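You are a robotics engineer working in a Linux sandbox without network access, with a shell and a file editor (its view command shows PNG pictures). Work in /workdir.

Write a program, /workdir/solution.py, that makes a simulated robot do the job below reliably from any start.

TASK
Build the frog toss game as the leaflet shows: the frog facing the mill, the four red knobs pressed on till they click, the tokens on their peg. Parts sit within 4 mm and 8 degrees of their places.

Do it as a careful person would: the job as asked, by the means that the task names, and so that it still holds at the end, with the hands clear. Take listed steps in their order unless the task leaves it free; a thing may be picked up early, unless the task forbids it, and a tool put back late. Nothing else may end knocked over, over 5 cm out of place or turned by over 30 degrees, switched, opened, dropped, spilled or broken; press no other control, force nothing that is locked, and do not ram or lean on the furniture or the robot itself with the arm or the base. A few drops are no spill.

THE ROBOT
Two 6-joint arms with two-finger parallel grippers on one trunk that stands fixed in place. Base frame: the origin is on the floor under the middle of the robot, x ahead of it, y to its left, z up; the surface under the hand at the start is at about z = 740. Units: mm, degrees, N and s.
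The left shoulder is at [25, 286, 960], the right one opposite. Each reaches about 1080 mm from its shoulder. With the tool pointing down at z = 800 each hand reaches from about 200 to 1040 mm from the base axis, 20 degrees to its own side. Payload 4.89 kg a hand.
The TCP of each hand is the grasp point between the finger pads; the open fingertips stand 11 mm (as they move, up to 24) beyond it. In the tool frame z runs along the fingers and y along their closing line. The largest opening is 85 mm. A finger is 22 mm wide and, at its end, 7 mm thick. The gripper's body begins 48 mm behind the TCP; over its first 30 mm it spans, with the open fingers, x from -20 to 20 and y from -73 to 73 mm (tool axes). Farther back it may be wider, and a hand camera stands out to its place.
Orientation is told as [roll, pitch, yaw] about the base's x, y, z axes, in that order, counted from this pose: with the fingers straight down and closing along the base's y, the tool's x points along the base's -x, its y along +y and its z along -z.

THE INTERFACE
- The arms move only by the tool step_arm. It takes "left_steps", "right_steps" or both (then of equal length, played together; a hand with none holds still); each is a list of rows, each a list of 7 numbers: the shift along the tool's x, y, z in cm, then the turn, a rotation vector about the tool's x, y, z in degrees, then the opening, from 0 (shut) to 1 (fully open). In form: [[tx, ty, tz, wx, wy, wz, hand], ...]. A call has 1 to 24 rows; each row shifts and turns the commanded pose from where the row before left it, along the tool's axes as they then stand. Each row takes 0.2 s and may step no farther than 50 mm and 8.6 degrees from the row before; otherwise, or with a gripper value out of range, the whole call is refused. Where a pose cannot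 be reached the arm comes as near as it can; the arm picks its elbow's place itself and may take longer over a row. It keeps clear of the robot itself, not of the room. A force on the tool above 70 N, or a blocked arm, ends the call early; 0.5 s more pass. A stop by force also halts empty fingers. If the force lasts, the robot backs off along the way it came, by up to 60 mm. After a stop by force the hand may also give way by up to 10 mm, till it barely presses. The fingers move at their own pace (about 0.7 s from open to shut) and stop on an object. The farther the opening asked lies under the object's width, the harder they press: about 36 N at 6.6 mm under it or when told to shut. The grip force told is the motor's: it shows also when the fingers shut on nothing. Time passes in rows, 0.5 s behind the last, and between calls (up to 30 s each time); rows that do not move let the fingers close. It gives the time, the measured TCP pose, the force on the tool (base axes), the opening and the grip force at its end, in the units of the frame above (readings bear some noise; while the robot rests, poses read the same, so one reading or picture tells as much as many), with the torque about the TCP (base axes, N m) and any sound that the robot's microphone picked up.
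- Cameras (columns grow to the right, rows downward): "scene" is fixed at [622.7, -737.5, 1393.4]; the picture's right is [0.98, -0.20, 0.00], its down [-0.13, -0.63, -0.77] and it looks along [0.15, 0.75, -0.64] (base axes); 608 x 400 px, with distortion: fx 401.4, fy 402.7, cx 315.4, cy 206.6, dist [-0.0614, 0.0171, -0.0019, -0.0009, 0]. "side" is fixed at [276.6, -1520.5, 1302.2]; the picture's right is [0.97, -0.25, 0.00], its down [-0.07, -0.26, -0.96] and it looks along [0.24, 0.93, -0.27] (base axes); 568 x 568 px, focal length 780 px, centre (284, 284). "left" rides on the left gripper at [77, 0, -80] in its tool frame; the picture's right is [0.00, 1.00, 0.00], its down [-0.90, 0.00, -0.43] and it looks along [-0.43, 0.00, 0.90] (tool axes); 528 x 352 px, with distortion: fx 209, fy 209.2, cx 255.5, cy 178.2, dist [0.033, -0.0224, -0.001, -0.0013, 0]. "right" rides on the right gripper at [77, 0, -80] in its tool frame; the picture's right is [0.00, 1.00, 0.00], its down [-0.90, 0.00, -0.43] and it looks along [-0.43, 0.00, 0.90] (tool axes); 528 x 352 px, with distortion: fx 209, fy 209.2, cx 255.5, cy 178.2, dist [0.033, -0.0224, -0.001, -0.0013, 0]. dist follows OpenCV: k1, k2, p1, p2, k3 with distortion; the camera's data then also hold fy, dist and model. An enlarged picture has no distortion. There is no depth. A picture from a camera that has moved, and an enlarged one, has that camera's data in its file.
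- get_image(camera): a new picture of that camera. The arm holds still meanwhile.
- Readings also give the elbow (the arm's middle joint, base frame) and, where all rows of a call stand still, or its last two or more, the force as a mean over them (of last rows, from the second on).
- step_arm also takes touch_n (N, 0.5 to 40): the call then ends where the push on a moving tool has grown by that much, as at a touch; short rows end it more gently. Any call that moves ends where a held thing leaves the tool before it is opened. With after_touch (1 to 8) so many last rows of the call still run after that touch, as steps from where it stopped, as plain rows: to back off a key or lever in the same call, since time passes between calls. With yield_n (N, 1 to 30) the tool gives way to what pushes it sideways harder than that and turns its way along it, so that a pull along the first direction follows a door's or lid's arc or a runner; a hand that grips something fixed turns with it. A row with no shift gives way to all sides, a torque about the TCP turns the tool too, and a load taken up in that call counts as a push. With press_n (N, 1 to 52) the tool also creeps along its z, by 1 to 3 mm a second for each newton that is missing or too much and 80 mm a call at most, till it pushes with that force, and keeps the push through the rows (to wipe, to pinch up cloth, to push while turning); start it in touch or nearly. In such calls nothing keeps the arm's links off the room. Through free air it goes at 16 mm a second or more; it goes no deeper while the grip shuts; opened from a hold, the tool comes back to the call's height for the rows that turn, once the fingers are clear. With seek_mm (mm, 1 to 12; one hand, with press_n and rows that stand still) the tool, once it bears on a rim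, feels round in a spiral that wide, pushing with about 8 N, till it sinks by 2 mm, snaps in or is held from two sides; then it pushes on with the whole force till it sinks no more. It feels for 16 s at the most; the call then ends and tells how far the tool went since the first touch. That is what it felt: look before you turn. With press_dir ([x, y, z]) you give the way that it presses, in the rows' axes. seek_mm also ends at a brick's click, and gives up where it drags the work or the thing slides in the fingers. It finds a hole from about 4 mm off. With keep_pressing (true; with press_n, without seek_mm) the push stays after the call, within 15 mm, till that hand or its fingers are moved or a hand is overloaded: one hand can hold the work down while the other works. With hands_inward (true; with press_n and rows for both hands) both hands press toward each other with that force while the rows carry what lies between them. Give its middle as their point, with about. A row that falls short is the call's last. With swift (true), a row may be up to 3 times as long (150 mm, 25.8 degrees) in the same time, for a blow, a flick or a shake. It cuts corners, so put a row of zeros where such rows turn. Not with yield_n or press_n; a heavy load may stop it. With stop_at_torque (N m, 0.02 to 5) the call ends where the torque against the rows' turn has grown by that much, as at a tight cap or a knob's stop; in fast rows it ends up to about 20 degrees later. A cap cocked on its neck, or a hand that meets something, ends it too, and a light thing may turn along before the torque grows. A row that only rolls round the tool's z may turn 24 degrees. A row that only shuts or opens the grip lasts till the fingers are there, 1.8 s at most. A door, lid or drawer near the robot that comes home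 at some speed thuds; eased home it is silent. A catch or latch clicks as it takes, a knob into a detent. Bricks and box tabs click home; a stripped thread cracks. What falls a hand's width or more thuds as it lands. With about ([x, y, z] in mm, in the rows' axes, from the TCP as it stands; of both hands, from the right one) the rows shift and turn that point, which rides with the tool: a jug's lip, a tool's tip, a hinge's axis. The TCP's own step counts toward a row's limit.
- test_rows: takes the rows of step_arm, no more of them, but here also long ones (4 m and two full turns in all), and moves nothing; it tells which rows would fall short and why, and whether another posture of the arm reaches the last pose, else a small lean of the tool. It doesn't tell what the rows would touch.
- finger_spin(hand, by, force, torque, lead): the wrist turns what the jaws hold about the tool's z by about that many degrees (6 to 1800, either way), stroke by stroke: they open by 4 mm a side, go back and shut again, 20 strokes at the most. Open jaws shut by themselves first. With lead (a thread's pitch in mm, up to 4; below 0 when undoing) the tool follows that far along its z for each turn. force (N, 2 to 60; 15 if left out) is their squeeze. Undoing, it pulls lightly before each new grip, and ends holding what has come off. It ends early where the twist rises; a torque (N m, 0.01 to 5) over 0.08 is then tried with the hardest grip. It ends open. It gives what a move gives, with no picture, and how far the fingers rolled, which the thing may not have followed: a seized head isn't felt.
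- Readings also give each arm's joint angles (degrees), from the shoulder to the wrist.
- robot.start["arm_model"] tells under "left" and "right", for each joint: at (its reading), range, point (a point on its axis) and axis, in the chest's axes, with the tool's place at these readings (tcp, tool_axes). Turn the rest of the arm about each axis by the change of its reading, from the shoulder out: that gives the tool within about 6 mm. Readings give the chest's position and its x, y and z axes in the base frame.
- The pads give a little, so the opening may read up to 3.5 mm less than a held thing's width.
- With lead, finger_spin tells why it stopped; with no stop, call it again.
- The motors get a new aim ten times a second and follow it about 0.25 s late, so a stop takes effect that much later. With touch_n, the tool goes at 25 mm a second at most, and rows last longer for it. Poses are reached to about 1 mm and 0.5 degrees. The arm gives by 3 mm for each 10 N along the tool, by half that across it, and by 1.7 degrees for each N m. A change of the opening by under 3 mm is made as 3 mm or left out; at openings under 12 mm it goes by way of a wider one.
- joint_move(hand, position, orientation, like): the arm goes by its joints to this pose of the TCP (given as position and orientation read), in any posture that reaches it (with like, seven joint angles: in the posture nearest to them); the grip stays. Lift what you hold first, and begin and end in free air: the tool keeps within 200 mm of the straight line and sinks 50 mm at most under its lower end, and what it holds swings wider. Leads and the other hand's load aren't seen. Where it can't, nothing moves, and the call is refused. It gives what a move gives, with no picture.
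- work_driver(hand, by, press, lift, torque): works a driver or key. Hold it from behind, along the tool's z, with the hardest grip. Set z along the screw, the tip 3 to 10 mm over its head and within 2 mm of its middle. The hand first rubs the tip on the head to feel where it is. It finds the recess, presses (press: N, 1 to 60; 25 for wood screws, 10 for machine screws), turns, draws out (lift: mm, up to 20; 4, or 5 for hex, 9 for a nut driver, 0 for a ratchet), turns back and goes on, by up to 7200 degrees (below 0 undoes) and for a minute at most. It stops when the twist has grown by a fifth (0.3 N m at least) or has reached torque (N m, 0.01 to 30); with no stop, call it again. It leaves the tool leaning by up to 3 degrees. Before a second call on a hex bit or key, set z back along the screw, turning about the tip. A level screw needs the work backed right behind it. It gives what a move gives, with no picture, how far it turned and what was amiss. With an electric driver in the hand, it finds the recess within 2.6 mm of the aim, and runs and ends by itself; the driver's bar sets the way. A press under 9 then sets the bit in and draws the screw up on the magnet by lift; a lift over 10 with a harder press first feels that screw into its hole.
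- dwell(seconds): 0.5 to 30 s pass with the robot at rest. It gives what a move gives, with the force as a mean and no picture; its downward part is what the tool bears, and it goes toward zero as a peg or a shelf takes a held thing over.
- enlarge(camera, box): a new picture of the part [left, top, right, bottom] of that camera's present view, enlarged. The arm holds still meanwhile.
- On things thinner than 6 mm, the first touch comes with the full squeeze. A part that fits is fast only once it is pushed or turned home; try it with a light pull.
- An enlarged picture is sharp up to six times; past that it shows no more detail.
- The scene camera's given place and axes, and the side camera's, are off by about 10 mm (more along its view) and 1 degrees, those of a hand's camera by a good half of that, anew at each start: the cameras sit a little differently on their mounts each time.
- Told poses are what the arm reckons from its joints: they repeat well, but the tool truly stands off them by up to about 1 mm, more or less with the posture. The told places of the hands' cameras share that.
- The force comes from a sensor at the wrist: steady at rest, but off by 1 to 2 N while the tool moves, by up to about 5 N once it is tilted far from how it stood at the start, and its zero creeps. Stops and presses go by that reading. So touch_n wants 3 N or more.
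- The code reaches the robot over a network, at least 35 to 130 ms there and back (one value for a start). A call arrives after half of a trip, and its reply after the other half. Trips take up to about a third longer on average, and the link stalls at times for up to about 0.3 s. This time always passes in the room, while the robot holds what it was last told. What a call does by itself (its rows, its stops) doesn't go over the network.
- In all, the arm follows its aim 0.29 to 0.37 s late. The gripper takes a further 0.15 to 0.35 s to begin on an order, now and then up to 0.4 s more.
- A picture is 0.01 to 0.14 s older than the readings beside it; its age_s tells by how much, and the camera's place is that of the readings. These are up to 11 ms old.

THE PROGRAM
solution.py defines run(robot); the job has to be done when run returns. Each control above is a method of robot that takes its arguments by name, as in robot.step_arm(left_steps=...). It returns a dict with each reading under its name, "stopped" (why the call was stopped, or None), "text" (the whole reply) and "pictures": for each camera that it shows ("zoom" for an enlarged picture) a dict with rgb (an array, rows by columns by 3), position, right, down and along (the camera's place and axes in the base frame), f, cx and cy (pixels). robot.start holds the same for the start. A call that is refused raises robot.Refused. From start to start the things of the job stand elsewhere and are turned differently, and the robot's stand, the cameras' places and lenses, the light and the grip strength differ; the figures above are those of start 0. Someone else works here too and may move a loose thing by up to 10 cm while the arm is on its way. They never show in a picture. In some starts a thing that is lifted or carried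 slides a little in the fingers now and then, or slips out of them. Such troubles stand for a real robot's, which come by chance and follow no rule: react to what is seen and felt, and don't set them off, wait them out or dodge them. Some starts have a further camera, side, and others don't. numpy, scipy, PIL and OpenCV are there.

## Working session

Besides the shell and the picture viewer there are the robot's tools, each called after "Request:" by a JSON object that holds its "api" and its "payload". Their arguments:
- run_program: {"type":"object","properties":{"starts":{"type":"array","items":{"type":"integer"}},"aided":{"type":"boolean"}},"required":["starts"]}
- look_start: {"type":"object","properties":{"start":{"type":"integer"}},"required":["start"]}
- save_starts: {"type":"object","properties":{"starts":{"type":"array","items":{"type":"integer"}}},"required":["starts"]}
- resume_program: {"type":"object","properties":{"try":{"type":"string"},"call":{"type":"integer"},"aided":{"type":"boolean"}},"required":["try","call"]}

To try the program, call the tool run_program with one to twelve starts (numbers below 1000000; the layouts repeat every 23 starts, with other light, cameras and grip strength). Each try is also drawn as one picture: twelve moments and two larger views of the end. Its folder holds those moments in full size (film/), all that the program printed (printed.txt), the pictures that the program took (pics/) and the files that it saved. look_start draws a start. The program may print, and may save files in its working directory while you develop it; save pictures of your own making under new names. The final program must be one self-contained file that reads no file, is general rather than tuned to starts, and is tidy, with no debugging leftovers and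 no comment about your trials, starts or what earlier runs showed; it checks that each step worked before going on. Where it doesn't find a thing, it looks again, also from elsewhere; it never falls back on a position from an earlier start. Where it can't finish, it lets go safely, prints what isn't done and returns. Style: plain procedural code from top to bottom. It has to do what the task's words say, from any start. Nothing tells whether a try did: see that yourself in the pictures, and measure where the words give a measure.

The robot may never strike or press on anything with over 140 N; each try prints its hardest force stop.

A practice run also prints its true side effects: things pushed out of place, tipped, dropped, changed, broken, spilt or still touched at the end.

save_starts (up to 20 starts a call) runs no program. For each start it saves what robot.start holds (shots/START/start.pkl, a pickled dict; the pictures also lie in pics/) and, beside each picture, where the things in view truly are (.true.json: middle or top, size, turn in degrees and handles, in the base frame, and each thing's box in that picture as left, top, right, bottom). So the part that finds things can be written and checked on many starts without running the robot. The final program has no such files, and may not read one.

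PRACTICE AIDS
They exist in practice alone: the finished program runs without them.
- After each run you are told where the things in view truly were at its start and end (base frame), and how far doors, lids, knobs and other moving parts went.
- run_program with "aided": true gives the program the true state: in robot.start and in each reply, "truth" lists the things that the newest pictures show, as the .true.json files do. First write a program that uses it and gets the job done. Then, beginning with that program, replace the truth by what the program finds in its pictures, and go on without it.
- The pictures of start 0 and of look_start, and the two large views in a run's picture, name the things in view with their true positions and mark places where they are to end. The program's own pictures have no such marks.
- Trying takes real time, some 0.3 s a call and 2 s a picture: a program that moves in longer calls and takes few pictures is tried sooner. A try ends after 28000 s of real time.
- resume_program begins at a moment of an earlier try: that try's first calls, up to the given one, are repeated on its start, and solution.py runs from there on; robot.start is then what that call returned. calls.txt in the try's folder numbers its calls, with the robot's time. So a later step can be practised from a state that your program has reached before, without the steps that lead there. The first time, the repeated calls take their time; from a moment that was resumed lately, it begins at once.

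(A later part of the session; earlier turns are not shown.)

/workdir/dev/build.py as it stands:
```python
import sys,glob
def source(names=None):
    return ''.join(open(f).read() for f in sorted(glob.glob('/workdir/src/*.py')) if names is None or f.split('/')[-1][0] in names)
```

```bash
cd /workdir; ls; wc -l src/*.py; cat solution.py
```

```text
dev
m.png
m2.png
pics
runs
shots
solution.py
src
start0
tab.py
  184 src/a_base.py
  143 src/b_parts.py
  116 src/c_arm.py
  124 src/d_eye.py
  125 src/e_fit.py
  285 src/f_find.py
  148 src/g_plan.py
  160 src/h_act.py
 1285 total
import sys; sys.path.insert(0,'/workdir/dev')
import build; exec(build.source('abcdefgh')); exec(open('/workdir/dev/harness.py').read())
RESUME=None
def run(robot):
    if RESUME: restore(robot,RESUME)
    else:
        vars(world).update(robot=Counted(robot),now=robot.start,opening={h:85. for h in HANDS},mount={h:CAMERA for h in HANDS},things=[],held={h:None for h in HANDS},logs=[],notes=[])
        pictures=survey();calibrate(pictures);find_everything(pictures);print({k:missing(k) for k in COUNTS if missing(k)})
    for kind in SEATS:
        for part in all_of(kind):
            if part.placed: continue
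            checkpoint(kind);base=base_of(kind)
            seats=[S for S in SEATS[kind] if not any(t.placed and norm(t.seat[:3,3]-S[:3,3]+0)<7-.5+(kind!='token')*20 for t in all_of(kind))]
            if kind=='deck': seats=[min(seats,key=lambda S:norm(point(base.T@S,(0,88,0))-middle_of(all_of('back board')[0])))]
            if kind=='token': seats=seats[:1]
            plan=plan_move(part,np.vstack([base.T@S@SYMMETRIES[kind] for S in seats]))
            if not plan: print('no plan',kind);continue
            part.T=plan.source
            note('plan',kind,plan.hand,'cost %.1f tilts %.0f %.0f'%(plan.cost,angle((plan.source@plan.grip)[:3,2],-Z),angle((plan.target@plan.grip)[:3,2],-Z)))
            take(part,plan);set_in(plan.hand,inv(base.T)@plan.target)
    checkpoint('end')
```

```bash
cd /workdir; cat src/a_base.py src/b_parts.py
```

```text
"""Builds the frog toss game: finds each part with the hand cameras, turns it upright and sets it in."""
import functools
import itertools
from types import SimpleNamespace

import cv2
import numpy as np
from scipy import ndimage
from scipy.spatial import ConvexHull, cKDTree
from scipy.spatial.transform import Rotation

X, Y, Z = np.eye(3)
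BOTH = (-1, 1)
HANDS = ("left", "right")
OTHER = {"left": "right", "right": "left"}
TABLE, TRAY = 740.0, 756.0

world = SimpleNamespace()


class Trouble(Exception):
    """A step did not work out."""


# ---------------------------------------------------------------- poses (4 x 4, mm and degrees)

def norm(v):
    return np.linalg.norm(v, axis=-1)


def unit(v):
    return np.asarray(v, float) / np.maximum(norm(v), 1e-12)[..., None]


def turn(vector):
    return Rotation.from_rotvec(np.array(vector, float), degrees=True).as_matrix()


def turn_of(R):
    return Rotation.from_matrix(R).as_rotvec(degrees=True)


def pose(place=(0, 0, 0), axes=np.eye(3)):
    place, axes = np.asarray(place, float), np.asarray(axes, float)
    T = np.zeros(np.broadcast_shapes(place.shape[:-1], axes.shape[:-2]) + (4, 4))
    T[..., :3, :3], T[..., :3, 3], T[..., 3, 3] = axes, place, 1
    return T


def spun(degrees, axis=Z):
    return pose(axes=turn(np.multiply.outer(degrees, axis)))


def inv(T):
    return np.linalg.inv(T)


def carry(T, points):
    return np.asarray(points, float) @ np.swapaxes(T[..., :3, :3], -1, -2) + T[..., None, :3, 3]


def point(T, place):
    return T[..., :3, :3] @ np.asarray(place, float) + T[..., :3, 3]


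def shifted(T, by):
    return pose(T[..., :3, 3] + by, T[..., :3, :3])


def turned_about(T, vector, centre):
    R = turn(vector)
    return pose(centre + R @ (T[:3, 3] - centre), R @ T[:3, :3])


def angle(a, b):
    return np.degrees(np.arccos(np.clip((unit(a) * unit(b)).sum(-1), -1, 1)))


def heading(v):
    return np.degrees(np.arctan2(v[1], v[0]))


def turn_onto(a, b):
    """The least turn, as a rotation vector, that brings direction a onto b."""
    return unit(np.cross(a, b) + 1e-9 * np.cross(a, (0.3, 0.5, 0.8))) * angle(a, b)[..., None]


def grid(*values):
    return np.array(list(itertools.product(*map(np.atleast_1d, values))), float)


# ---------------------------------------------------------------- shapes, made of convex solids

def box(x, y, z):
    """Each argument is a range, or a width that lies evenly about zero."""
    return grid(*[s if np.ndim(s) else (-s / 2, s / 2) for s in (x, y, z)])


def circle(radius, z, at=(0, 0), sides=24):
    a = np.arange(sides) * 2 * np.pi / sides
    return np.c_[at[0] + radius * np.cos(a), at[1] + radius * np.sin(a), np.full(sides, float(z))]


def rectangle(width, depth, z, at=(0, 0)):
    return box(width, depth, (z,))[[0, 1, 3, 2]] + (*at, 0)


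def lathe(profile, at=(0, 0), sides=24):
    return np.vstack([circle(radius, z, at, sides) for radius, z in profile])


def plate(outline, y):
    """An outline in the x-z plane, drawn out over a thickness in y."""
    return np.array([(x, side * y / 2, z) for x, z in outline for side in BOTH], float)


def egg(centre, radii, pitch=0.0):
    ball = lathe([(np.sin(a), np.cos(a)) for a in np.radians(np.arange(11.25, 180, 22.5))], sides=16)
    return (ball * radii * 1.013) @ turn(X * pitch).T + centre


def bounded(planes):
    return SimpleNamespace(planes=np.vstack(planes), starts=np.cumsum([0] + [len(p) for p in planes[:-1]]))


def shape(solids, holes=(), step=1.0):
    """Planes and edge samples of convex solids. A hole or a marking is (rim, outward normal of its face)."""
    planes, rough, edges = [], [], []
    few = unit(np.delete(grid(*[(-1, 0, 1)] * 3), 13, 0))
    for corners in solids:
        hull = ConvexHull(corners)
        planes.append(hull.equations[np.unique(hull.equations.round(5) + 0.0, axis=0, return_index=True)[1]])
        rough.append(planes[-1] if len(planes[-1]) < 36 else np.c_[few, -(corners @ few.T).max(0)])
        normals = hull.equations[:, :3]
        for i, k in itertools.product(range(len(normals)), range(3)):
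            j = hull.neighbors[i, k]
            if i < j and normals[i] @ normals[j] < 0.99999:
                sharp = normals[i] @ normals[j] < 0.82 and len(planes[-1]) < 90
                edges.append((*corners[np.delete(hull.simplices[i], k)], normals[i], normals[j], (sharp, 0, 0)))
    for rim, normal in holes:
        edges += [(a, b, normal, normal, (1, 1, 0)) for a, b in zip(rim, np.roll(rim, 1, 0))]
    a, b, n1, n2, flags = np.array(edges).transpose(1, 0, 2)
    count = np.maximum(1, np.round(norm(b - a) / step)).astype(int)
    i = np.repeat(np.arange(len(a)), count)
    at = a[i] + np.concatenate([(np.arange(n) + 0.5) / n for n in count])[:, None] * (b - a)[i]
    model = bounded(planes)
    bare = [distance_to(model, at + 0.15 * n - 0.15 * unit(m - (n * m).sum(1)[:, None] * n)) > 0.05
            for n, m in ((n1[i], n2[i]), (n2[i], n1[i]))]
    keep = bare[0] & bare[1] | (flags[i, 1] > 0)
    model.at, i = at[keep], i[keep]
    model.along, model.n1, model.n2, model.sharp = ((b - a) / count[:, None])[i], n1[i], n2[i], flags[i, 0] > 0
    model.rough, model.solids, model.corners = bounded(rough), solids, np.vstack(solids)
    model.low, model.high = model.corners.min(0), model.corners.max(0)
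    model.middle = (model.low + model.high) / 2
    model.radius = norm(model.corners - model.middle).max()
    model.dots = spread(np.vstack([model.corners, model.at]), 110)
    return model


def spread(points, count):
    """So many of the points, as far apart as may be."""
    chosen, gaps = [], norm(points - points.mean(0))
    for _ in range(count):
        chosen.append(points[gaps.argmax()])
        gaps = np.minimum(gaps if len(chosen) > 1 else np.inf, norm(points - chosen[-1]))
    return np.array(chosen)


def distance_to(model, points):
    """How far points lie outside a shape (negative inside); near corners it tells a little less."""
    parts = [np.maximum.reduceat(some @ model.planes[:, :3].T + model.planes[:, 3], model.starts, axis=1).min(1)
             for some in np.array_split(points, len(points) // 2000 + 1)]
    return np.concatenate(parts)


def hidden_by(model, points, eye, grow):
    """Which points the shape, grown by so much, hides from the eye (all in the shape's frame)."""
    normals, offsets = model.planes[:, :3], model.planes[:, 3] - grow
    here, there = points @ normals.T + offsets, normals @ eye + offsets
    with np.errstate(divide="ignore", invalid="ignore"):
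        t = here / (here - there)
    enter = np.maximum.reduceat(np.where(here > 0, np.where(there > 0, 2, t), 0), model.starts, axis=1)
    leave = np.minimum.reduceat(np.where((here <= 0) & (there > 0), t, 1), model.starts, axis=1)
    return (enter < leave).any(1)


# ---------------------------------------------------------------- the parts (origin at the bottom centre)

CORNERS = grid((-110, 110), (-90, 90))


def cabinet_shape():
    solids = [box(240, 200, (0, 10))]
    for s in BOTH:
        solids += [box(240, (s * 90, s * 100), (10, 50)), box((s * 110, s * 120), 180, (10, 50))]
        for u in BOTH:
            guide = plate([(u * 3.3, 10), (u * 9.3, 10), (u * 9.3, 43), (u * 5.3, 43), (u * 3.3, 40)], 7)
            solids += [guide + (0, s * 86.5, 0), guide[:, [1, 0, 2]] + (s * 106.5, 0, 0),
                       box((s * 100, s * 110), (u * 80, u * 90), (10, 50)),
                       lathe([(4, 50), (4, 71), (3, 73)], (s * 110, u * 90))]
    return shape(solids, step=2)


def divider_shape(length, bridge):
    ends = [plate([(s * length / 2, 2), (s * (length / 2 - 2), 0), (s * 3.35, 0), (s * 3.35, 38), (s * length / 2, 38)], 6)
            for s in BOTH]
    return shape(ends + [box(6.7, 6, bridge)], step=1.5)


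def deck_shape():
    solids = [box(240, 200, (0, 12)), box(48, (18, 62), (12, 30)),
              lathe([(11, 12), (11, 16)], (0, -75)), lathe([(4, 16), (4, 44), (3, 46)], (0, -75))]
    rims = [rectangle(50, 40, 12, (0, -24)), rectangle(12.6, 16.8, 30, (0, 40))]
    rims += [circle(4.4, 12, at) for at in CORNERS]
    for s in BOTH:
        rims += [circle(3.8, 12, (s * 60, 88)), circle(3.3, 12, (s * 55, -6)), circle(3.3, 12, (s * 105, -6)),
                 rectangle(6.6, 10.6, 12, (s * 37, -24)), circle(17.5, 12, (s * 80, -6), 48),
                 circle(20.5, 12, (s * 70, 52), 48), circle(20.5, 12, (s * 58, -66), 48)]
    return shape(solids, [(rim, Z) for rim in rims], step=1.5)


def knob_shape():
    dome = [(9, 12), (9.5, 15.5), (9.3, 17.8), (8.4, 20.5), (6.6, 22.8), (3.9, 24.4), (1, 25)]
    return shape([lathe([(9, 0), (9, 12)]), lathe(dome)], [(circle(4.4, 0), -Z)])


def frog_shape():
    solids = [box(12, 16, (0, 12)), box(40, 38, (12, 15)), egg((0, 4.3, 28), (15.85, 18.5, 13.1), -27.6),
              egg((0, -8.7, 44.8), (15.25, 14.55, 5.1), -33.8), egg((0, -11.7, 33.5), (15.4, 13.75, 4.3), 9.8)]
    for s in BOTH:
        solids += [egg((s * 8, -6.7, 50.25), (3.9, 3.9, 3.9)), egg((s * 14.4, 8.1, 22.15), (6.05, 11.4, 8)),
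                   egg((s * 13.8, -11.1, 22.5), (3.2, 3.2, 9.9), -27.7)]
    return shape(solids)


def board_shape():
    top = [(90 * np.cos(a), 61 + 30 * np.sin(a)) for a in np.radians(np.arange(0, 181, 15))]
    pins = [lathe([(3.5, 0), (3.5, 11)], (s * 60, 0)) for s in BOTH]
    return shape([plate([(-90, 11), (90, 11)] + top, 8)] + pins, step=1.5)


def post_shape():
    cheeks = [plate([(s * 3, 34), (s * 8, 34), (s * 8, 44), (s * 5, 44), (s * 3, 40)], 12)[:, [1, 0, 2]] for s in BOTH]
    return shape([box(6, 10, (0, 11)), box(12, 16, (11, 34))] + cheeks)


def mill_shape():
    rounds = [lathe([(2.5, -46), (2.5, 46)])] + [lathe([(5, s * 26.5), (5, s * 29.5)]) for s in BOTH]
    return shape([r[:, [2, 0, 1]] for r in rounds] + [carry(spun(s * 45, X), box(42, 36, 2.7)) for s in BOTH])


def arch(radii, degrees):
    return [(r * np.cos(a), 27 + r * np.sin(a)) for r in radii for a in np.radians(degrees)]


def bridge_shape():
    solids = [plate(arch((21, 29), (a, a + 22.5)), 14) for a in np.arange(0, 180, 22.5)]
    for s in BOTH:
        solids += [box((s * 21, s * 29), 14, (11, 27)), lathe([(3, 0), (3, 11)], (s * 25, 0))]
    return shape(solids)


def token_shape():
    return shape([lathe([(16, 0), (16, 7)], sides=32)], [(circle(5.3, 7), Z), (circle(5.3, 0), -Z)])


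def tray_shape():
    pegs = [lathe(profile, (x, -262), 12) for x in (-75, 0, 75) for profile in ([(9, 16), (9, 26)], [(4, 26), (4, 36)])]
    rims = [circle(3.3, 16, (x, -70)) for x in (-113, -63, 63, 113)] + [rectangle(12.6, 16.6, 16, (0, -70))]
    rims += [rectangle(6.6, 10.6, 16, (x, -140)) for x in (-110, -60)]
    return shape([box(270, (-290, 30), (0, 16))] + pegs, [(rim, Z) for rim in rims], step=2)


def rack_shape():
    blocks = [box((s * 52, s * 68), y, (8, 22)) for s in BOTH for y in ((-36, -25.5), 37, (25.5, 36))]
    return shape([box(140, 76, (0, 8))] + blocks, step=2)


def leaflet_shape():
    return shape([carry(spun(-30, X), box(420, (0, 2), (0, 297))) + Z * 4.7, box(416, (6, 170), (0, 3))], step=3)


SHAPES = {"cabinet": cabinet_shape(), "long divider": divider_shape(219, (0, 18.5)), "short divider": divider_shape(179, (19.5, 38)),
          "deck": deck_shape(), "knob": knob_shape(), "frog": frog_shape(), "back board": board_shape(), "post": post_shape(),
          "mill": mill_shape(), "bridge": bridge_shape(), "token": token_shape(),
          "tray": tray_shape(), "rack": rack_shape(), "leaflet": leaflet_shape()}


HOLDS = {"tray": [("back board", (0, 0, 5))] + [("token", (x, -262, 26)) for x in (-75, 0, 75)],
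         "full rack": [("long divider", (0, 22, 8)), ("short divider", (0, -22, 8))]}
SHAPES["full rack"] = shape(SHAPES["rack"].solids + [solid + place for kind, place in HOLDS["full rack"] for solid in SHAPES[kind].solids],
                            step=2)
COLOURS = {"back board": "green", "frog": "brass", "token": "brass", "mill": "red", "knob": "red", "bridge": "blue", "post": "black"}
COUNTS = {"cabinet": 1, "long divider": 1, "short divider": 1, "deck": 1, "back board": 1, "token": 3, "frog": 1, "mill": 1,
          "knob": 4, "bridge": 2, "post": 2}
HALF_TURN, ANY_TURN = spun(np.array([0, 180])), spun(np.arange(0, 360, 15))
SYMMETRIES = {"knob": ANY_TURN, "token": np.vstack([ANY_TURN, pose(Z * 7) @ spun(180, X) @ ANY_TURN]),
              "mill": (HALF_TURN[:, None] @ spun(np.arange(0, 360, 90), X)).reshape(-1, 4, 4),
              "frog": HALF_TURN[:1], "back board": HALF_TURN[:1], "deck": HALF_TURN[:1],
              "post": HALF_TURN, "bridge": HALF_TURN, "long divider": HALF_TURN, "short divider": HALF_TURN}


@functools.cache
def bulk(kind):
    """Points scattered in and around a part, and how far outside it each lies."""
    model = SHAPES[kind]
    points = np.random.default_rng(0).uniform(model.low - 6, model.high + 6, (40000, 3))
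    return points, distance_to(model.rough, points)


@functools.cache
def resting_poses(kind):
    """The ways in which a part can rest on a level surface at height zero, with its centre of mass over the origin."""
    points, depth = bulk(kind)
    centre, faces = points[depth < 0].mean(0), ConvexHull(SHAPES[kind].corners).equations
    heights = -(faces @ (*centre, 1))
    downs, poses = [], []
    for down, height in sorted(zip(faces[:, :3], heights), key=lambda face: face[1]):
        balanced = (faces @ (*(centre + height * down), 1)).max() < 0.01
        if balanced and all(angle(SYMMETRIES[kind][:, :3, :3] @ down, other).min() > 10 for other in downs):
            downs.append(down)
            poses.append(pose(Z * height, turn(turn_onto(down, -Z))) @ pose(-centre))
    return np.array(poses)


def new_thing(kind, T):
    return SimpleNamespace(name=object(), kind=kind, model=SHAPES[kind], T=T, found=1.0, placed=False)
```

```bash
cd /workdir; cat src/c_arm.py src/d_eye.py src/e_fit.py
```

```text
# ---------------------------------------------------------------- the arms

MIRROR = {"left": np.array([1.0, 1, 1]), "right": np.array([1.0, -1, 1])}
SHOULDER = np.array([60.0, 420.0, 960.0])
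UPPER_ARM, FOREARM, SIDEWAYS, WRIST, HAND = 425.0, 392.1, 134.0, 100.0, 242.1
CAMERA = pose((77, 0, -80), np.array([(0, 1, 0), (-0.9026, 0, -0.4304), (-0.4304, 0, 0.9026)]).T)


def wrist_axes(swing, lean):
    """Directions out along the arm's plane, across it, and along the middle wrist joint."""
    out = np.stack([np.cos(swing), np.sin(swing), 0 * swing], -1)
    return out, np.cross(Z, out), out * np.cos(lean)[..., None] + Z * np.sin(lean)[..., None]


def posture(hand, T):
    """How the arm stands for tool poses: the angles that set the tool's axes, its joints, and what it has to spare."""
    z, x = T[..., :3, 2] * MIRROR[hand], T[..., :3, 0] * MIRROR[hand]
    w = T[..., :3, 3] * MIRROR[hand] - HAND * z - SHOULDER
    swing = np.arctan2(w[..., 1], w[..., 0]) + np.arcsin(SIDEWAYS / np.maximum(norm(w[..., :2]), SIDEWAYS))
    lean = np.arctan2(z[..., 0] * np.cos(swing) + z[..., 1] * np.sin(swing), -z[..., 2])
    out, across, e = wrist_axes(swing, lean)
    side = np.arcsin(np.clip((z * across).sum(-1), -1, 1))
    roll = np.arctan2(-(x * np.cross(e, z)).sum(-1), -(x * e).sum(-1))
    end = w - WRIST * e + SIDEWAYS * across
    bend = np.arccos(np.clip((norm(end) ** 2 - UPPER_ARM ** 2 - FOREARM ** 2) / (2 * UPPER_ARM * FOREARM), -1, 1))
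    rise = np.arctan2((end * out).sum(-1), end[..., 2]) - np.arctan2(FOREARM * np.sin(bend), UPPER_ARM + FOREARM * np.cos(bend))
    elbow = UPPER_ARM * (out * np.sin(rise)[..., None] + Z * np.cos(rise)[..., None])
    joints = np.stack([0 * w, elbow, end, w - WRIST * e, w], -2)
    limits = [814 - norm(end), norm(end) - 300, 172 - np.degrees(abs(roll)), 68 - np.degrees(abs(side)),
              85 - np.degrees(abs(lean)), 265 - np.degrees(rise + bend + lean)]
    return SimpleNamespace(angles=np.stack([swing, lean, side, roll], -1), joints=(joints + SHOULDER) * MIRROR[hand],
                           spare=np.min(limits, 0))


def tool_axes(hand, angles):
    swing, lean, side, roll = np.moveaxis(angles, -1, 0)
    out, across, e = wrist_axes(swing, lean)
    z = np.cross(across, e) * np.cos(side)[..., None] + across * np.sin(side)[..., None]
    x = -e * np.cos(roll)[..., None] - np.cross(e, z) * np.sin(roll)[..., None]
    x, z = x * MIRROR[hand], z * MIRROR[hand]
    return np.stack([x, np.cross(z, x), z], -1)


def fingertip(gap):
    """How far the fingertips stand beyond the TCP."""
    return 24 - 57.15 + np.sqrt(57.15 ** 2 - (gap / 2 - 6.2) ** 2)


def gripper_balls(gap):
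    """Balls (x, y, z, radius) that cover the gripper, in its own frame."""
    y, z = gap / 2, fingertip(gap)
    knuckle = np.array([np.interp(gap, (0, 38, 85), v) for v in ((56, 62, 63), (-66, -77, -90))])
    finger = [grid((-6.8, 0, 6.8), (y + 2, y + 5), z - 2, 2), grid((-9, -3, 3, 9), (y + 2, y + 5), z - 5, 2),
              grid((-7.5, 0, 7.5), y + 3.5, z - np.array([10, 16, 23, 30]), 3.6),
              grid((-7.5, 0, 7.5), y + 9.5, z - np.array([10.5, 18, 28, 38]), 4),
              grid((-11, 0, 11), y + 25, z - 49, 8), grid((-11, 0, 11), y + 10, z - 46, 8),
              grid((-10, 10), (y + 25 + knuckle[0]) / 2, (z - 49 + knuckle[1]) / 2, 10), grid((-10, 10), *knuckle, 11),
              grid((-10, 10), (0, 17), -58, 12), grid(0, 22, -80, 25)]
    body = [(0, 0, -120, 48), (-44, 0, -97, 19), (-44, 0, -116, 19), (81, 0, -100, 27), (52, 0, -114, 18)]
    return np.vstack(finger + [f * (1, -1, 1, 1) for f in finger] + [body])


def arm_balls(hand, T, gap):
    """Centres and radii of balls that cover the arm and its gripper."""
    shoulder, elbow, end, wrist1, wrist2 = np.moveaxis(posture(hand, T).joints, -2, 0)
    links = [(shoulder, elbow, (0.6, 1.0), 150), (elbow, end, (0.3, 0.5, 0.7, 0.85, 1.05), 66), (end, wrist1, (0.5, 1, 1.2), 62),
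             (wrist1, wrist2, (0.5, 1, 1.15), 62), (wrist2, T[..., :3, 3], (-0.1, 0.17, 0.33), 56)]
    centres = np.stack([a + s * (b - a) for a, b, shares, _ in links for s in shares], -2)
    radii = [radius for *_, shares, radius in links for _ in shares]
    gripper = gripper_balls(gap)
    return np.concatenate([centres, carry(T, gripper[:, :3])], -2), np.r_[radii, gripper[:, 3]]


def tool(hand):
    axes = Rotation.from_euler("xyz", world.now[hand + "_orientation"], degrees=True).as_matrix()
    return pose(world.now[hand + "_position"], axes * (-1, 1, -1))


def finger_gap(hand):
    return world.now[hand + "_finger_gap"]


def robot_balls():
    return [np.concatenate(part) for part in zip(*[arm_balls(hand, tool(hand), finger_gap(hand)) for hand in HANDS])]


def sweep(hand, A, B, fine=1):
    """Tool poses from A to B, a row apart: the TCP goes straight while the wrist's joints turn evenly."""
    a, b = posture(hand, A).angles, posture(hand, B).angles
    axes = tool_axes(hand, np.linspace(a, b, 21))
    turning = 20 * norm(turn_of(axes[1:] @ axes[:-1].transpose(0, 2, 1))).max()
    count = fine * int(max(norm(B[:3, 3] - A[:3, 3]) / 45, turning / 8) + 1)
    return pose(np.linspace(A[:3, 3], B[:3, 3], count + 1), tool_axes(hand, np.linspace(a, b, count + 1)))[1:]


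def follow(hand, path, rest=2, **options):
    """Moves the tool through poses and lets it come to rest. Tells why it was stopped, if it was."""
    steps = inv(np.array([tool(hand), *path[:-1]])) @ np.array(path)
    rows = np.vstack([np.c_[steps[:, :3, 3] / 10, turn_of(steps[:, :3, :3])], np.zeros((rest, 6))])
    rows = np.c_[rows, np.full(len(rows), world.opening[hand] / 85)].tolist()
    for first in range(0, len(rows), 24):
        world.now = world.robot.step_arm(**{hand + "_steps": rows[first:first + 24]}, **options)
        if world.now["stopped"]:
            return world.now["stopped"]
    return None


def go(hand, T, **options):
    return follow(hand, sweep(hand, tool(hand), T), **options)


def set_fingers(hand, gap):
    world.opening[hand] = float(np.clip(gap, 0, 85))
    follow(hand, [tool(hand)])


# ---------------------------------------------------------------- pictures

LENS = SimpleNamespace(f=209.0, centre=np.array([255.5, 178.2]), size=np.array([528, 352]))


def enlarge(hand, middle, zoom):
    """An enlarged picture about a pixel of the hand camera's view."""
    size = np.ceil(LENS.size / zoom)
    corner = np.clip(middle - size / 2, 0, LENS.size - size).round()
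    told = world.robot.enlarge(camera=hand, box=[int(v) for v in (*corner, *(corner + size))])["pictures"]["zoom"]
    axes = Rotation.from_matrix(np.c_[told["right"], told["down"], told["along"]] @ CAMERA[:3, :3].T).as_matrix()
    T = pose(world.now[hand + "_position"], axes)
    return SimpleNamespace(rgb=told["rgb"], soft=cv2.GaussianBlur(told["rgb"], (0, 0), 0.7), f=told["f"], hand=hand, tool=T,
                           centre=np.array([told["cx"], told["cy"]]) - 0.5, eye=T @ world.mount[hand], balls=robot_balls(), masks={})


def project(picture, points):
    seen = (points - picture.eye[:3, 3]) @ picture.eye[:3, :3]
    return seen[..., :2] / np.maximum(seen[..., 2:], 1) * picture.f + picture.centre


def rays(picture, pixels):
    return np.c_[(pixels - picture.centre) / picture.f, np.ones(len(pixels))]


def station(target, azimuth, tilt, distance, roll=0.0):
    """The tool pose that has a target in the clear part of the camera's view, seen along an azimuth."""
    view = turn(Z * azimuth) @ turn(Y * -tilt)
    axes = view @ turn(Z * roll) @ turn(Y * 10) * (-1, 1, -1)
    return pose(target + view @ Z * distance - axes @ CAMERA[:3, 3], axes)


def sample(image, pixels, outside=0.0):
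    """Values of an image at pixel places of any shape."""
    flat = np.asarray(pixels, np.float32).reshape(-1, 2)
    padded = np.pad(flat, ((0, -len(flat) % 256 + 256), (0, 0))).reshape(-1, 256, 2)
    values = cv2.remap(image, padded, None, cv2.INTER_LINEAR, borderValue=(outside,) * 4)
    return values.reshape(-1, *image.shape[2:])[:len(flat)].reshape(*pixels.shape[:-1], *image.shape[2:])


def stations_of(pictures):
    """The pictures, grouped by the place that they were taken from."""
    groups = {}
    for picture in pictures:
        groups.setdefault((picture.hand, *picture.tool[:3, 3]), []).append(picture)
    return list(groups.values())


# ---------------------------------------------------------------- how a camera sits on its hand

def grain_features(pictures):
    """Features of the wood's grain from one station: places on the table, descriptors, and rays in the camera."""
    step, low, size = 0.8, np.array([450.0, pictures[0].tool[1, 3] - 560]), (900, 1400)
    top, wood = np.full(size[::-1], 128, np.uint8), np.zeros(size[::-1], np.uint8)
    for picture in pictures:
        rgb = picture.rgb.astype(np.float32) + 4
        grey = np.log(rgb.sum(2))
        grey = np.clip(128 + 500 * (grey - cv2.GaussianBlur(grey, (0, 0), 9)), 0, 255).astype(np.uint8)
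        plane = np.c_[X * step, Y * step, (*low, TABLE) - picture.eye[:3, 3]]
        warp = np.c_[X * picture.f, Y * picture.f, (*picture.centre, 1)] @ picture.eye[:3, :3].T @ plane
        for source, target in ((grey, top), (np.uint8(rgb[..., 0] > 1.3 * rgb[..., 2]), wood)):
            cv2.warpPerspective(source, warp, size, target, cv2.WARP_INVERSE_MAP | cv2.INTER_LINEAR, cv2.BORDER_TRANSPARENT)
    sift = cv2.SIFT_create(4000, contrastThreshold=0.012, enable_precise_upscale=True)
    upright = {key.pt: cv2.KeyPoint(*key.pt, key.size, 0, 0, key.octave) for key in sift.detect(top, cv2.erode(wood, np.ones((9, 9))))}
    keys, descriptors = sift.compute(top, list(upright.values()))
    places = low + step * np.array([key.pt for key in keys])
    return places, descriptors, unit(carry(inv(pictures[0].eye), np.c_[places, np.full(len(places), TABLE)]))


def matching_rays(a, b):
    """Pairs of rays to the same features from two stations. A match counts if those around it agree."""
    near = np.zeros((len(a[0]), len(b[0])), np.uint8)
    close = cKDTree(a[0]).sparse_distance_matrix(cKDTree(b[0]), 35, output_type="ndarray")
    near[close["i"], close["j"]] = 1
    pairs = np.array([(p[0].queryIdx, p[0].trainIdx) for p in cv2.BFMatcher().knnMatch(a[1], b[1], 2, near)
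                      if len(p) == 2 and p[0].distance < min(0.85 * p[1].distance, 280)], int).reshape(-1, 2)
    motion = np.c_[a[0][pairs[:, 0]] / 50, b[0][pairs[:, 1]] - a[0][pairs[:, 0]]]
    pairs = pairs[cKDTree(motion).query_ball_point(motion, 1.2, return_length=True) > 3]
    pairs = pairs[::len(pairs) // 80 + 1]
    return np.c_[a[2][pairs[:, 0]], b[2][pairs[:, 1]]]


def calibrate(pictures):
    """Corrects the cameras' mounts so that rays to matching features meet, and do so on the table, deck or tray."""
    stations = stations_of(pictures)
    features = [grain_features(group) for group in stations]
    matches = np.array([(i, j, *rays) for (i, a), (j, b) in itertools.combinations(enumerate(features), 2)
                        for rays in matching_rays(a, b)]).reshape(-1, 8)
    ends = matches[:, :2].astype(int).T
    tools = np.array([group[0].tool for group in stations])
    hands = np.array([HANDS.index(group[0].hand) for group in stations])
    if np.bincount(hands[ends.ravel()], minlength=2).min() < 100:
        raise Trouble("too little grain is in view to check the cameras")
    levels = np.array([TABLE, TABLE + 12, TRAY])

    def cameras(x):
        moves = pose(x.reshape(-1, 6)[:, :3], turn(x.reshape(-1, 6)[:, 3:]))
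        mounts, arms, own = CAMERA @ moves[:2], moves[2:4], moves[4:]
        return mounts, shifted(tools @ own @ mounts[hands], arms[hands, :3, 3])

    def misses(x):
        eyes = cameras(x)[1]
        a, b = (np.einsum("nij,nj->ni", eyes[k, :3, :3], ray) for k, ray in zip(ends, (matches[:, 2:5], matches[:, 5:])))
        start, across = eyes[ends[0], :3, 3], np.cross(a, b)
        base = eyes[ends[1], :3, 3] - start
        height = start[:, 2] + a[:, 2] * (np.cross(base, b) * across).sum(1) / norm(across) ** 2
        level = levels[abs(height[:, None] - levels).argmin(1)]
        return np.array([(base * unit(across)).sum(1), (height - level) * norm(across) / 2])

    spreads = np.repeat([(8, 0.6)] * 2 + [(0.5, 1)] * 2 + [(0.35, 0.035)] * len(stations), 3)
    x = np.zeros(len(spreads))
    for scale in (16, 8, 4, 2, 1, 0.7, 0.5, 0.4, 0.4):
        now = misses(x)
        weights = (np.cumprod(1 / (1 + (now / scale) ** 2), 0) * [[1], [scale < 1]]).ravel() / 0.6
        slopes = np.array([(misses(x + 1e-5 * e) - now).ravel() / 1e-5 for e in np.eye(len(x))]).T.clip(-50, 50) * weights[:, None]
        x -= np.linalg.solve(slopes.T @ slopes + np.diag(spreads ** -2), slopes.T @ (now.ravel() * weights) + x / spreads ** 2)
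    mounts, eyes = cameras(x)
    world.mount = dict(zip(HANDS, mounts))
    for group, eye in zip(stations, eyes):
        for picture in group:
            picture.eye = eye
    return x, misses(x), hands[ends]


# ---------------------------------------------------------------- fitting shapes to the edges in pictures

LOOSE, STANDING = (np.eye(3), (4, 4, 2, 4, 4, 12)), (np.eye(3), (8, 8, 0.4, 0.15, 0.15, 5))


def in_frame(picture, points, border=4):
    pixels = project(picture, points)
    return ((pixels > border) & (pixels < np.array(picture.rgb.shape[1::-1]) - border)).all(-1)


def passing(eye, points, centres):
    """How near the sight lines to points pass each of the centres."""
    ahead = unit(points - eye) @ (centres - eye).T
    along = np.clip(ahead, 0, norm(points - eye)[:, None])
    return np.sqrt(abs(norm(centres - eye) ** 2 - 2 * along * ahead + along ** 2))


def middle_of(thing):
    return point(thing.T, thing.model.middle)


def unhidden(eye, points, things, balls):
    """Which points neither the things nor the robot's balls hide from the eye."""
    centres, radii = balls
    apart = norm(centres - eye) > radii
    free = (passing(eye, points, centres[apart]) > radii[apart]).all(1)
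    near = passing(eye, points, np.reshape([middle_of(thing) for thing in things], (-1, 3)))
    for thing, gaps in zip(things, near.T):
        some = free & (gaps < thing.model.radius)
        if some.any():
            back = inv(thing.T)
            free[some] = ~hidden_by(thing.model.rough, carry(back, points[some]), point(back, eye), -0.3)
    return free


def outline(thing, picture):
    """The points of a thing's edges that show in a picture, and the stretch of edge that each stands for."""
    model, eye = thing.model, picture.eye[:3, 3]
    own_eye = point(inv(thing.T), eye)
    front = [((own_eye - model.at) * normals).sum(1) > 0 for normals in (model.n1, model.n2)]
    i = np.flatnonzero((front[0] != front[1]) | model.sharp & front[0])
    i = i[in_frame(picture, carry(thing.T, model.at[i]))]
    stride = len(i) // 330 + 1
    i = i[::stride]
    i = i[~hidden_by(model, model.at[i], own_eye, -0.05)]
    i = i[unhidden(eye, carry(thing.T, model.at[i]), [other for other in world.things if other is not thing], picture.balls)]
    return carry(thing.T, model.at[i]), stride * model.along[i] @ thing.T[:3, :3].T


def nearest_edges(picture, pixels, normals, reach):
    """How far along their normals the likeliest edges lie from pixels, and how clear they are (0 to 1)."""
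    steps = np.arange(-reach - 2, reach + 3)
    lines = pixels[:, None] + steps[:, None] * normals[:, None]
    sideways = 1.4 * normals[:, None, ::-1] * (1, -1)
    rgb = sample(picture.soft, np.array([lines - sideways, lines, lines + sideways])).mean(0, dtype=np.float32)
    tones = rgb @ np.float32([(1 / 3, 1.5, 0), (1 / 3, -1.5, -1.5), (1 / 3, 0, 1.5)])
    slope = norm(tones[:, 2:] - tones[:, :-2])
    level = (tones[:, 4:, 0] + tones[:, :-4, 0]) / 2 + 25
    before, here, after = slope[:, :-2] / level, slope[:, 1:-1] / level, slope[:, 2:] / level
    merit = np.sqrt(here) * (here >= before) * (here > after) * np.exp(-1.4 * (steps[2:-2] / reach) ** 2)
    best = np.arange(len(pixels)), merit.argmax(1)
    offsets = steps[2:-2][best[1]] + (before - after)[best] / np.minimum(2 * (before - 2 * here + after)[best], -1e-6)
    return offsets.clip(-reach - 1, reach + 1), np.minimum(here[best] / 0.15, 1) * (merit[best] > 0)


def edge_terms(picture, points, stretches, reach):
    """For edge points: pixels to the edge found, pixels per mm of motion, lengths in pixels, and clearness."""
    pixels, axes = project(picture, points), picture.eye[:3, :3]
    tangents = 10 * (project(picture, points + stretches / 10) - pixels)
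    normals = unit(tangents)[:, ::-1] * (1, -1)
    scale = picture.f / ((points - picture.eye[:3, 3]) @ axes[:, 2])
    slopes = scale[:, None] * np.c_[normals, -(normals * (pixels - picture.centre)).sum(1) / picture.f] @ axes.T
    offsets, clearness = nearest_edges(picture, pixels, normals, int(np.clip(reach * scale.mean(), 3, 45)))
    return offsets, slopes, norm(tangents), clearness


def fit(things, spreads, pictures, reach=4.0):
    """Moves things so that their edges fall on those in the pictures. Tells what share of each one's edges is found.

    A spread says how far a thing may be off: (axes, mm along them and degrees about them).
    """
    stations = stations_of(pictures)
    size = 6 * (len(things) + len(stations))
    prior = np.diag(np.tile(np.repeat((0.5, 0.04), 3) ** -2, size // 6))
    for k, (axes, sigmas) in enumerate(spreads):
        both = np.kron(np.eye(2), axes)
        prior[6 * k:6 * k + 6, 6 * k:6 * k + 6] = both / np.square(sigmas) @ both.T
    x, starts, centres = np.zeros(size), [thing.T for thing in things], [middle_of(thing) for thing in things]
    seen, found = {}, np.zeros(len(things))
    for stage, span in enumerate(np.geomspace(reach, 0.6, 5)):
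        terms = []
        for (k, thing), (s, group) in itertools.product(enumerate(things), enumerate(stations, len(things))):
            for picture in group:
                key = k, id(picture)
                if stage % 2 == 0:
                    seen[key] = (inv(thing.T), *outline(thing, picture))
                back, points, stretches = seen[key]
                if len(points) < 5:
                    continue
                points = carry(thing.T @ back, points)
                view = SimpleNamespace(**vars(picture))
                view.eye = shifted(turned_about(picture.eye, x[6 * s + 3:6 * s + 6], picture.eye[:3, 3]), x[6 * s:6 * s + 3])
                offsets, slopes, lengths, clearness = edge_terms(view, points, stretches, span)
                rows = np.zeros((len(points), size))
                rows[:, 6 * k:6 * k + 6] = np.c_[slopes, np.radians(np.cross(points - centres[k], slopes))]
                rows[:, 6 * s:6 * s + 6] = -np.c_[slopes, np.radians(np.cross(points - picture.eye[:3, 3], slopes))]
                weights = lengths / max(3, lengths.sum() / 100)
                terms.append(np.c_[np.full(len(points), k), offsets, weights, clearness, norm(slopes), rows])
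        if not terms:
            break
        table = np.vstack(terms)
        (owner, offsets, weights, clearness, scale), rows = table[:, :5].T, table[:, 5:]
        step = np.zeros(size)
        for share in (0.6, 0.4, 0.3, 0.25):
            agree = 1 / (1 + ((offsets - rows @ step) / np.maximum(share * span * scale, 0.8)) ** 2) ** 2
            weighted = rows.T * (weights * clearness * agree)
            step = np.linalg.solve(weighted @ rows + prior, weighted @ offsets - prior @ x)
        x += step
        for thing, start, centre, move in zip(things, starts, centres, x.reshape(-1, 6)):
            thing.T = shifted(turned_about(start, move[3:], centre), move[:3])
        hits = np.minimum(2 * clearness, 1) * (abs(offsets - rows @ step) < np.maximum(0.3 * scale, 0.8))
        found = np.array([(weights * hits)[owner == k].sum() / (weights[owner == k].sum() + 3) for k in range(len(things))])
    return found
```

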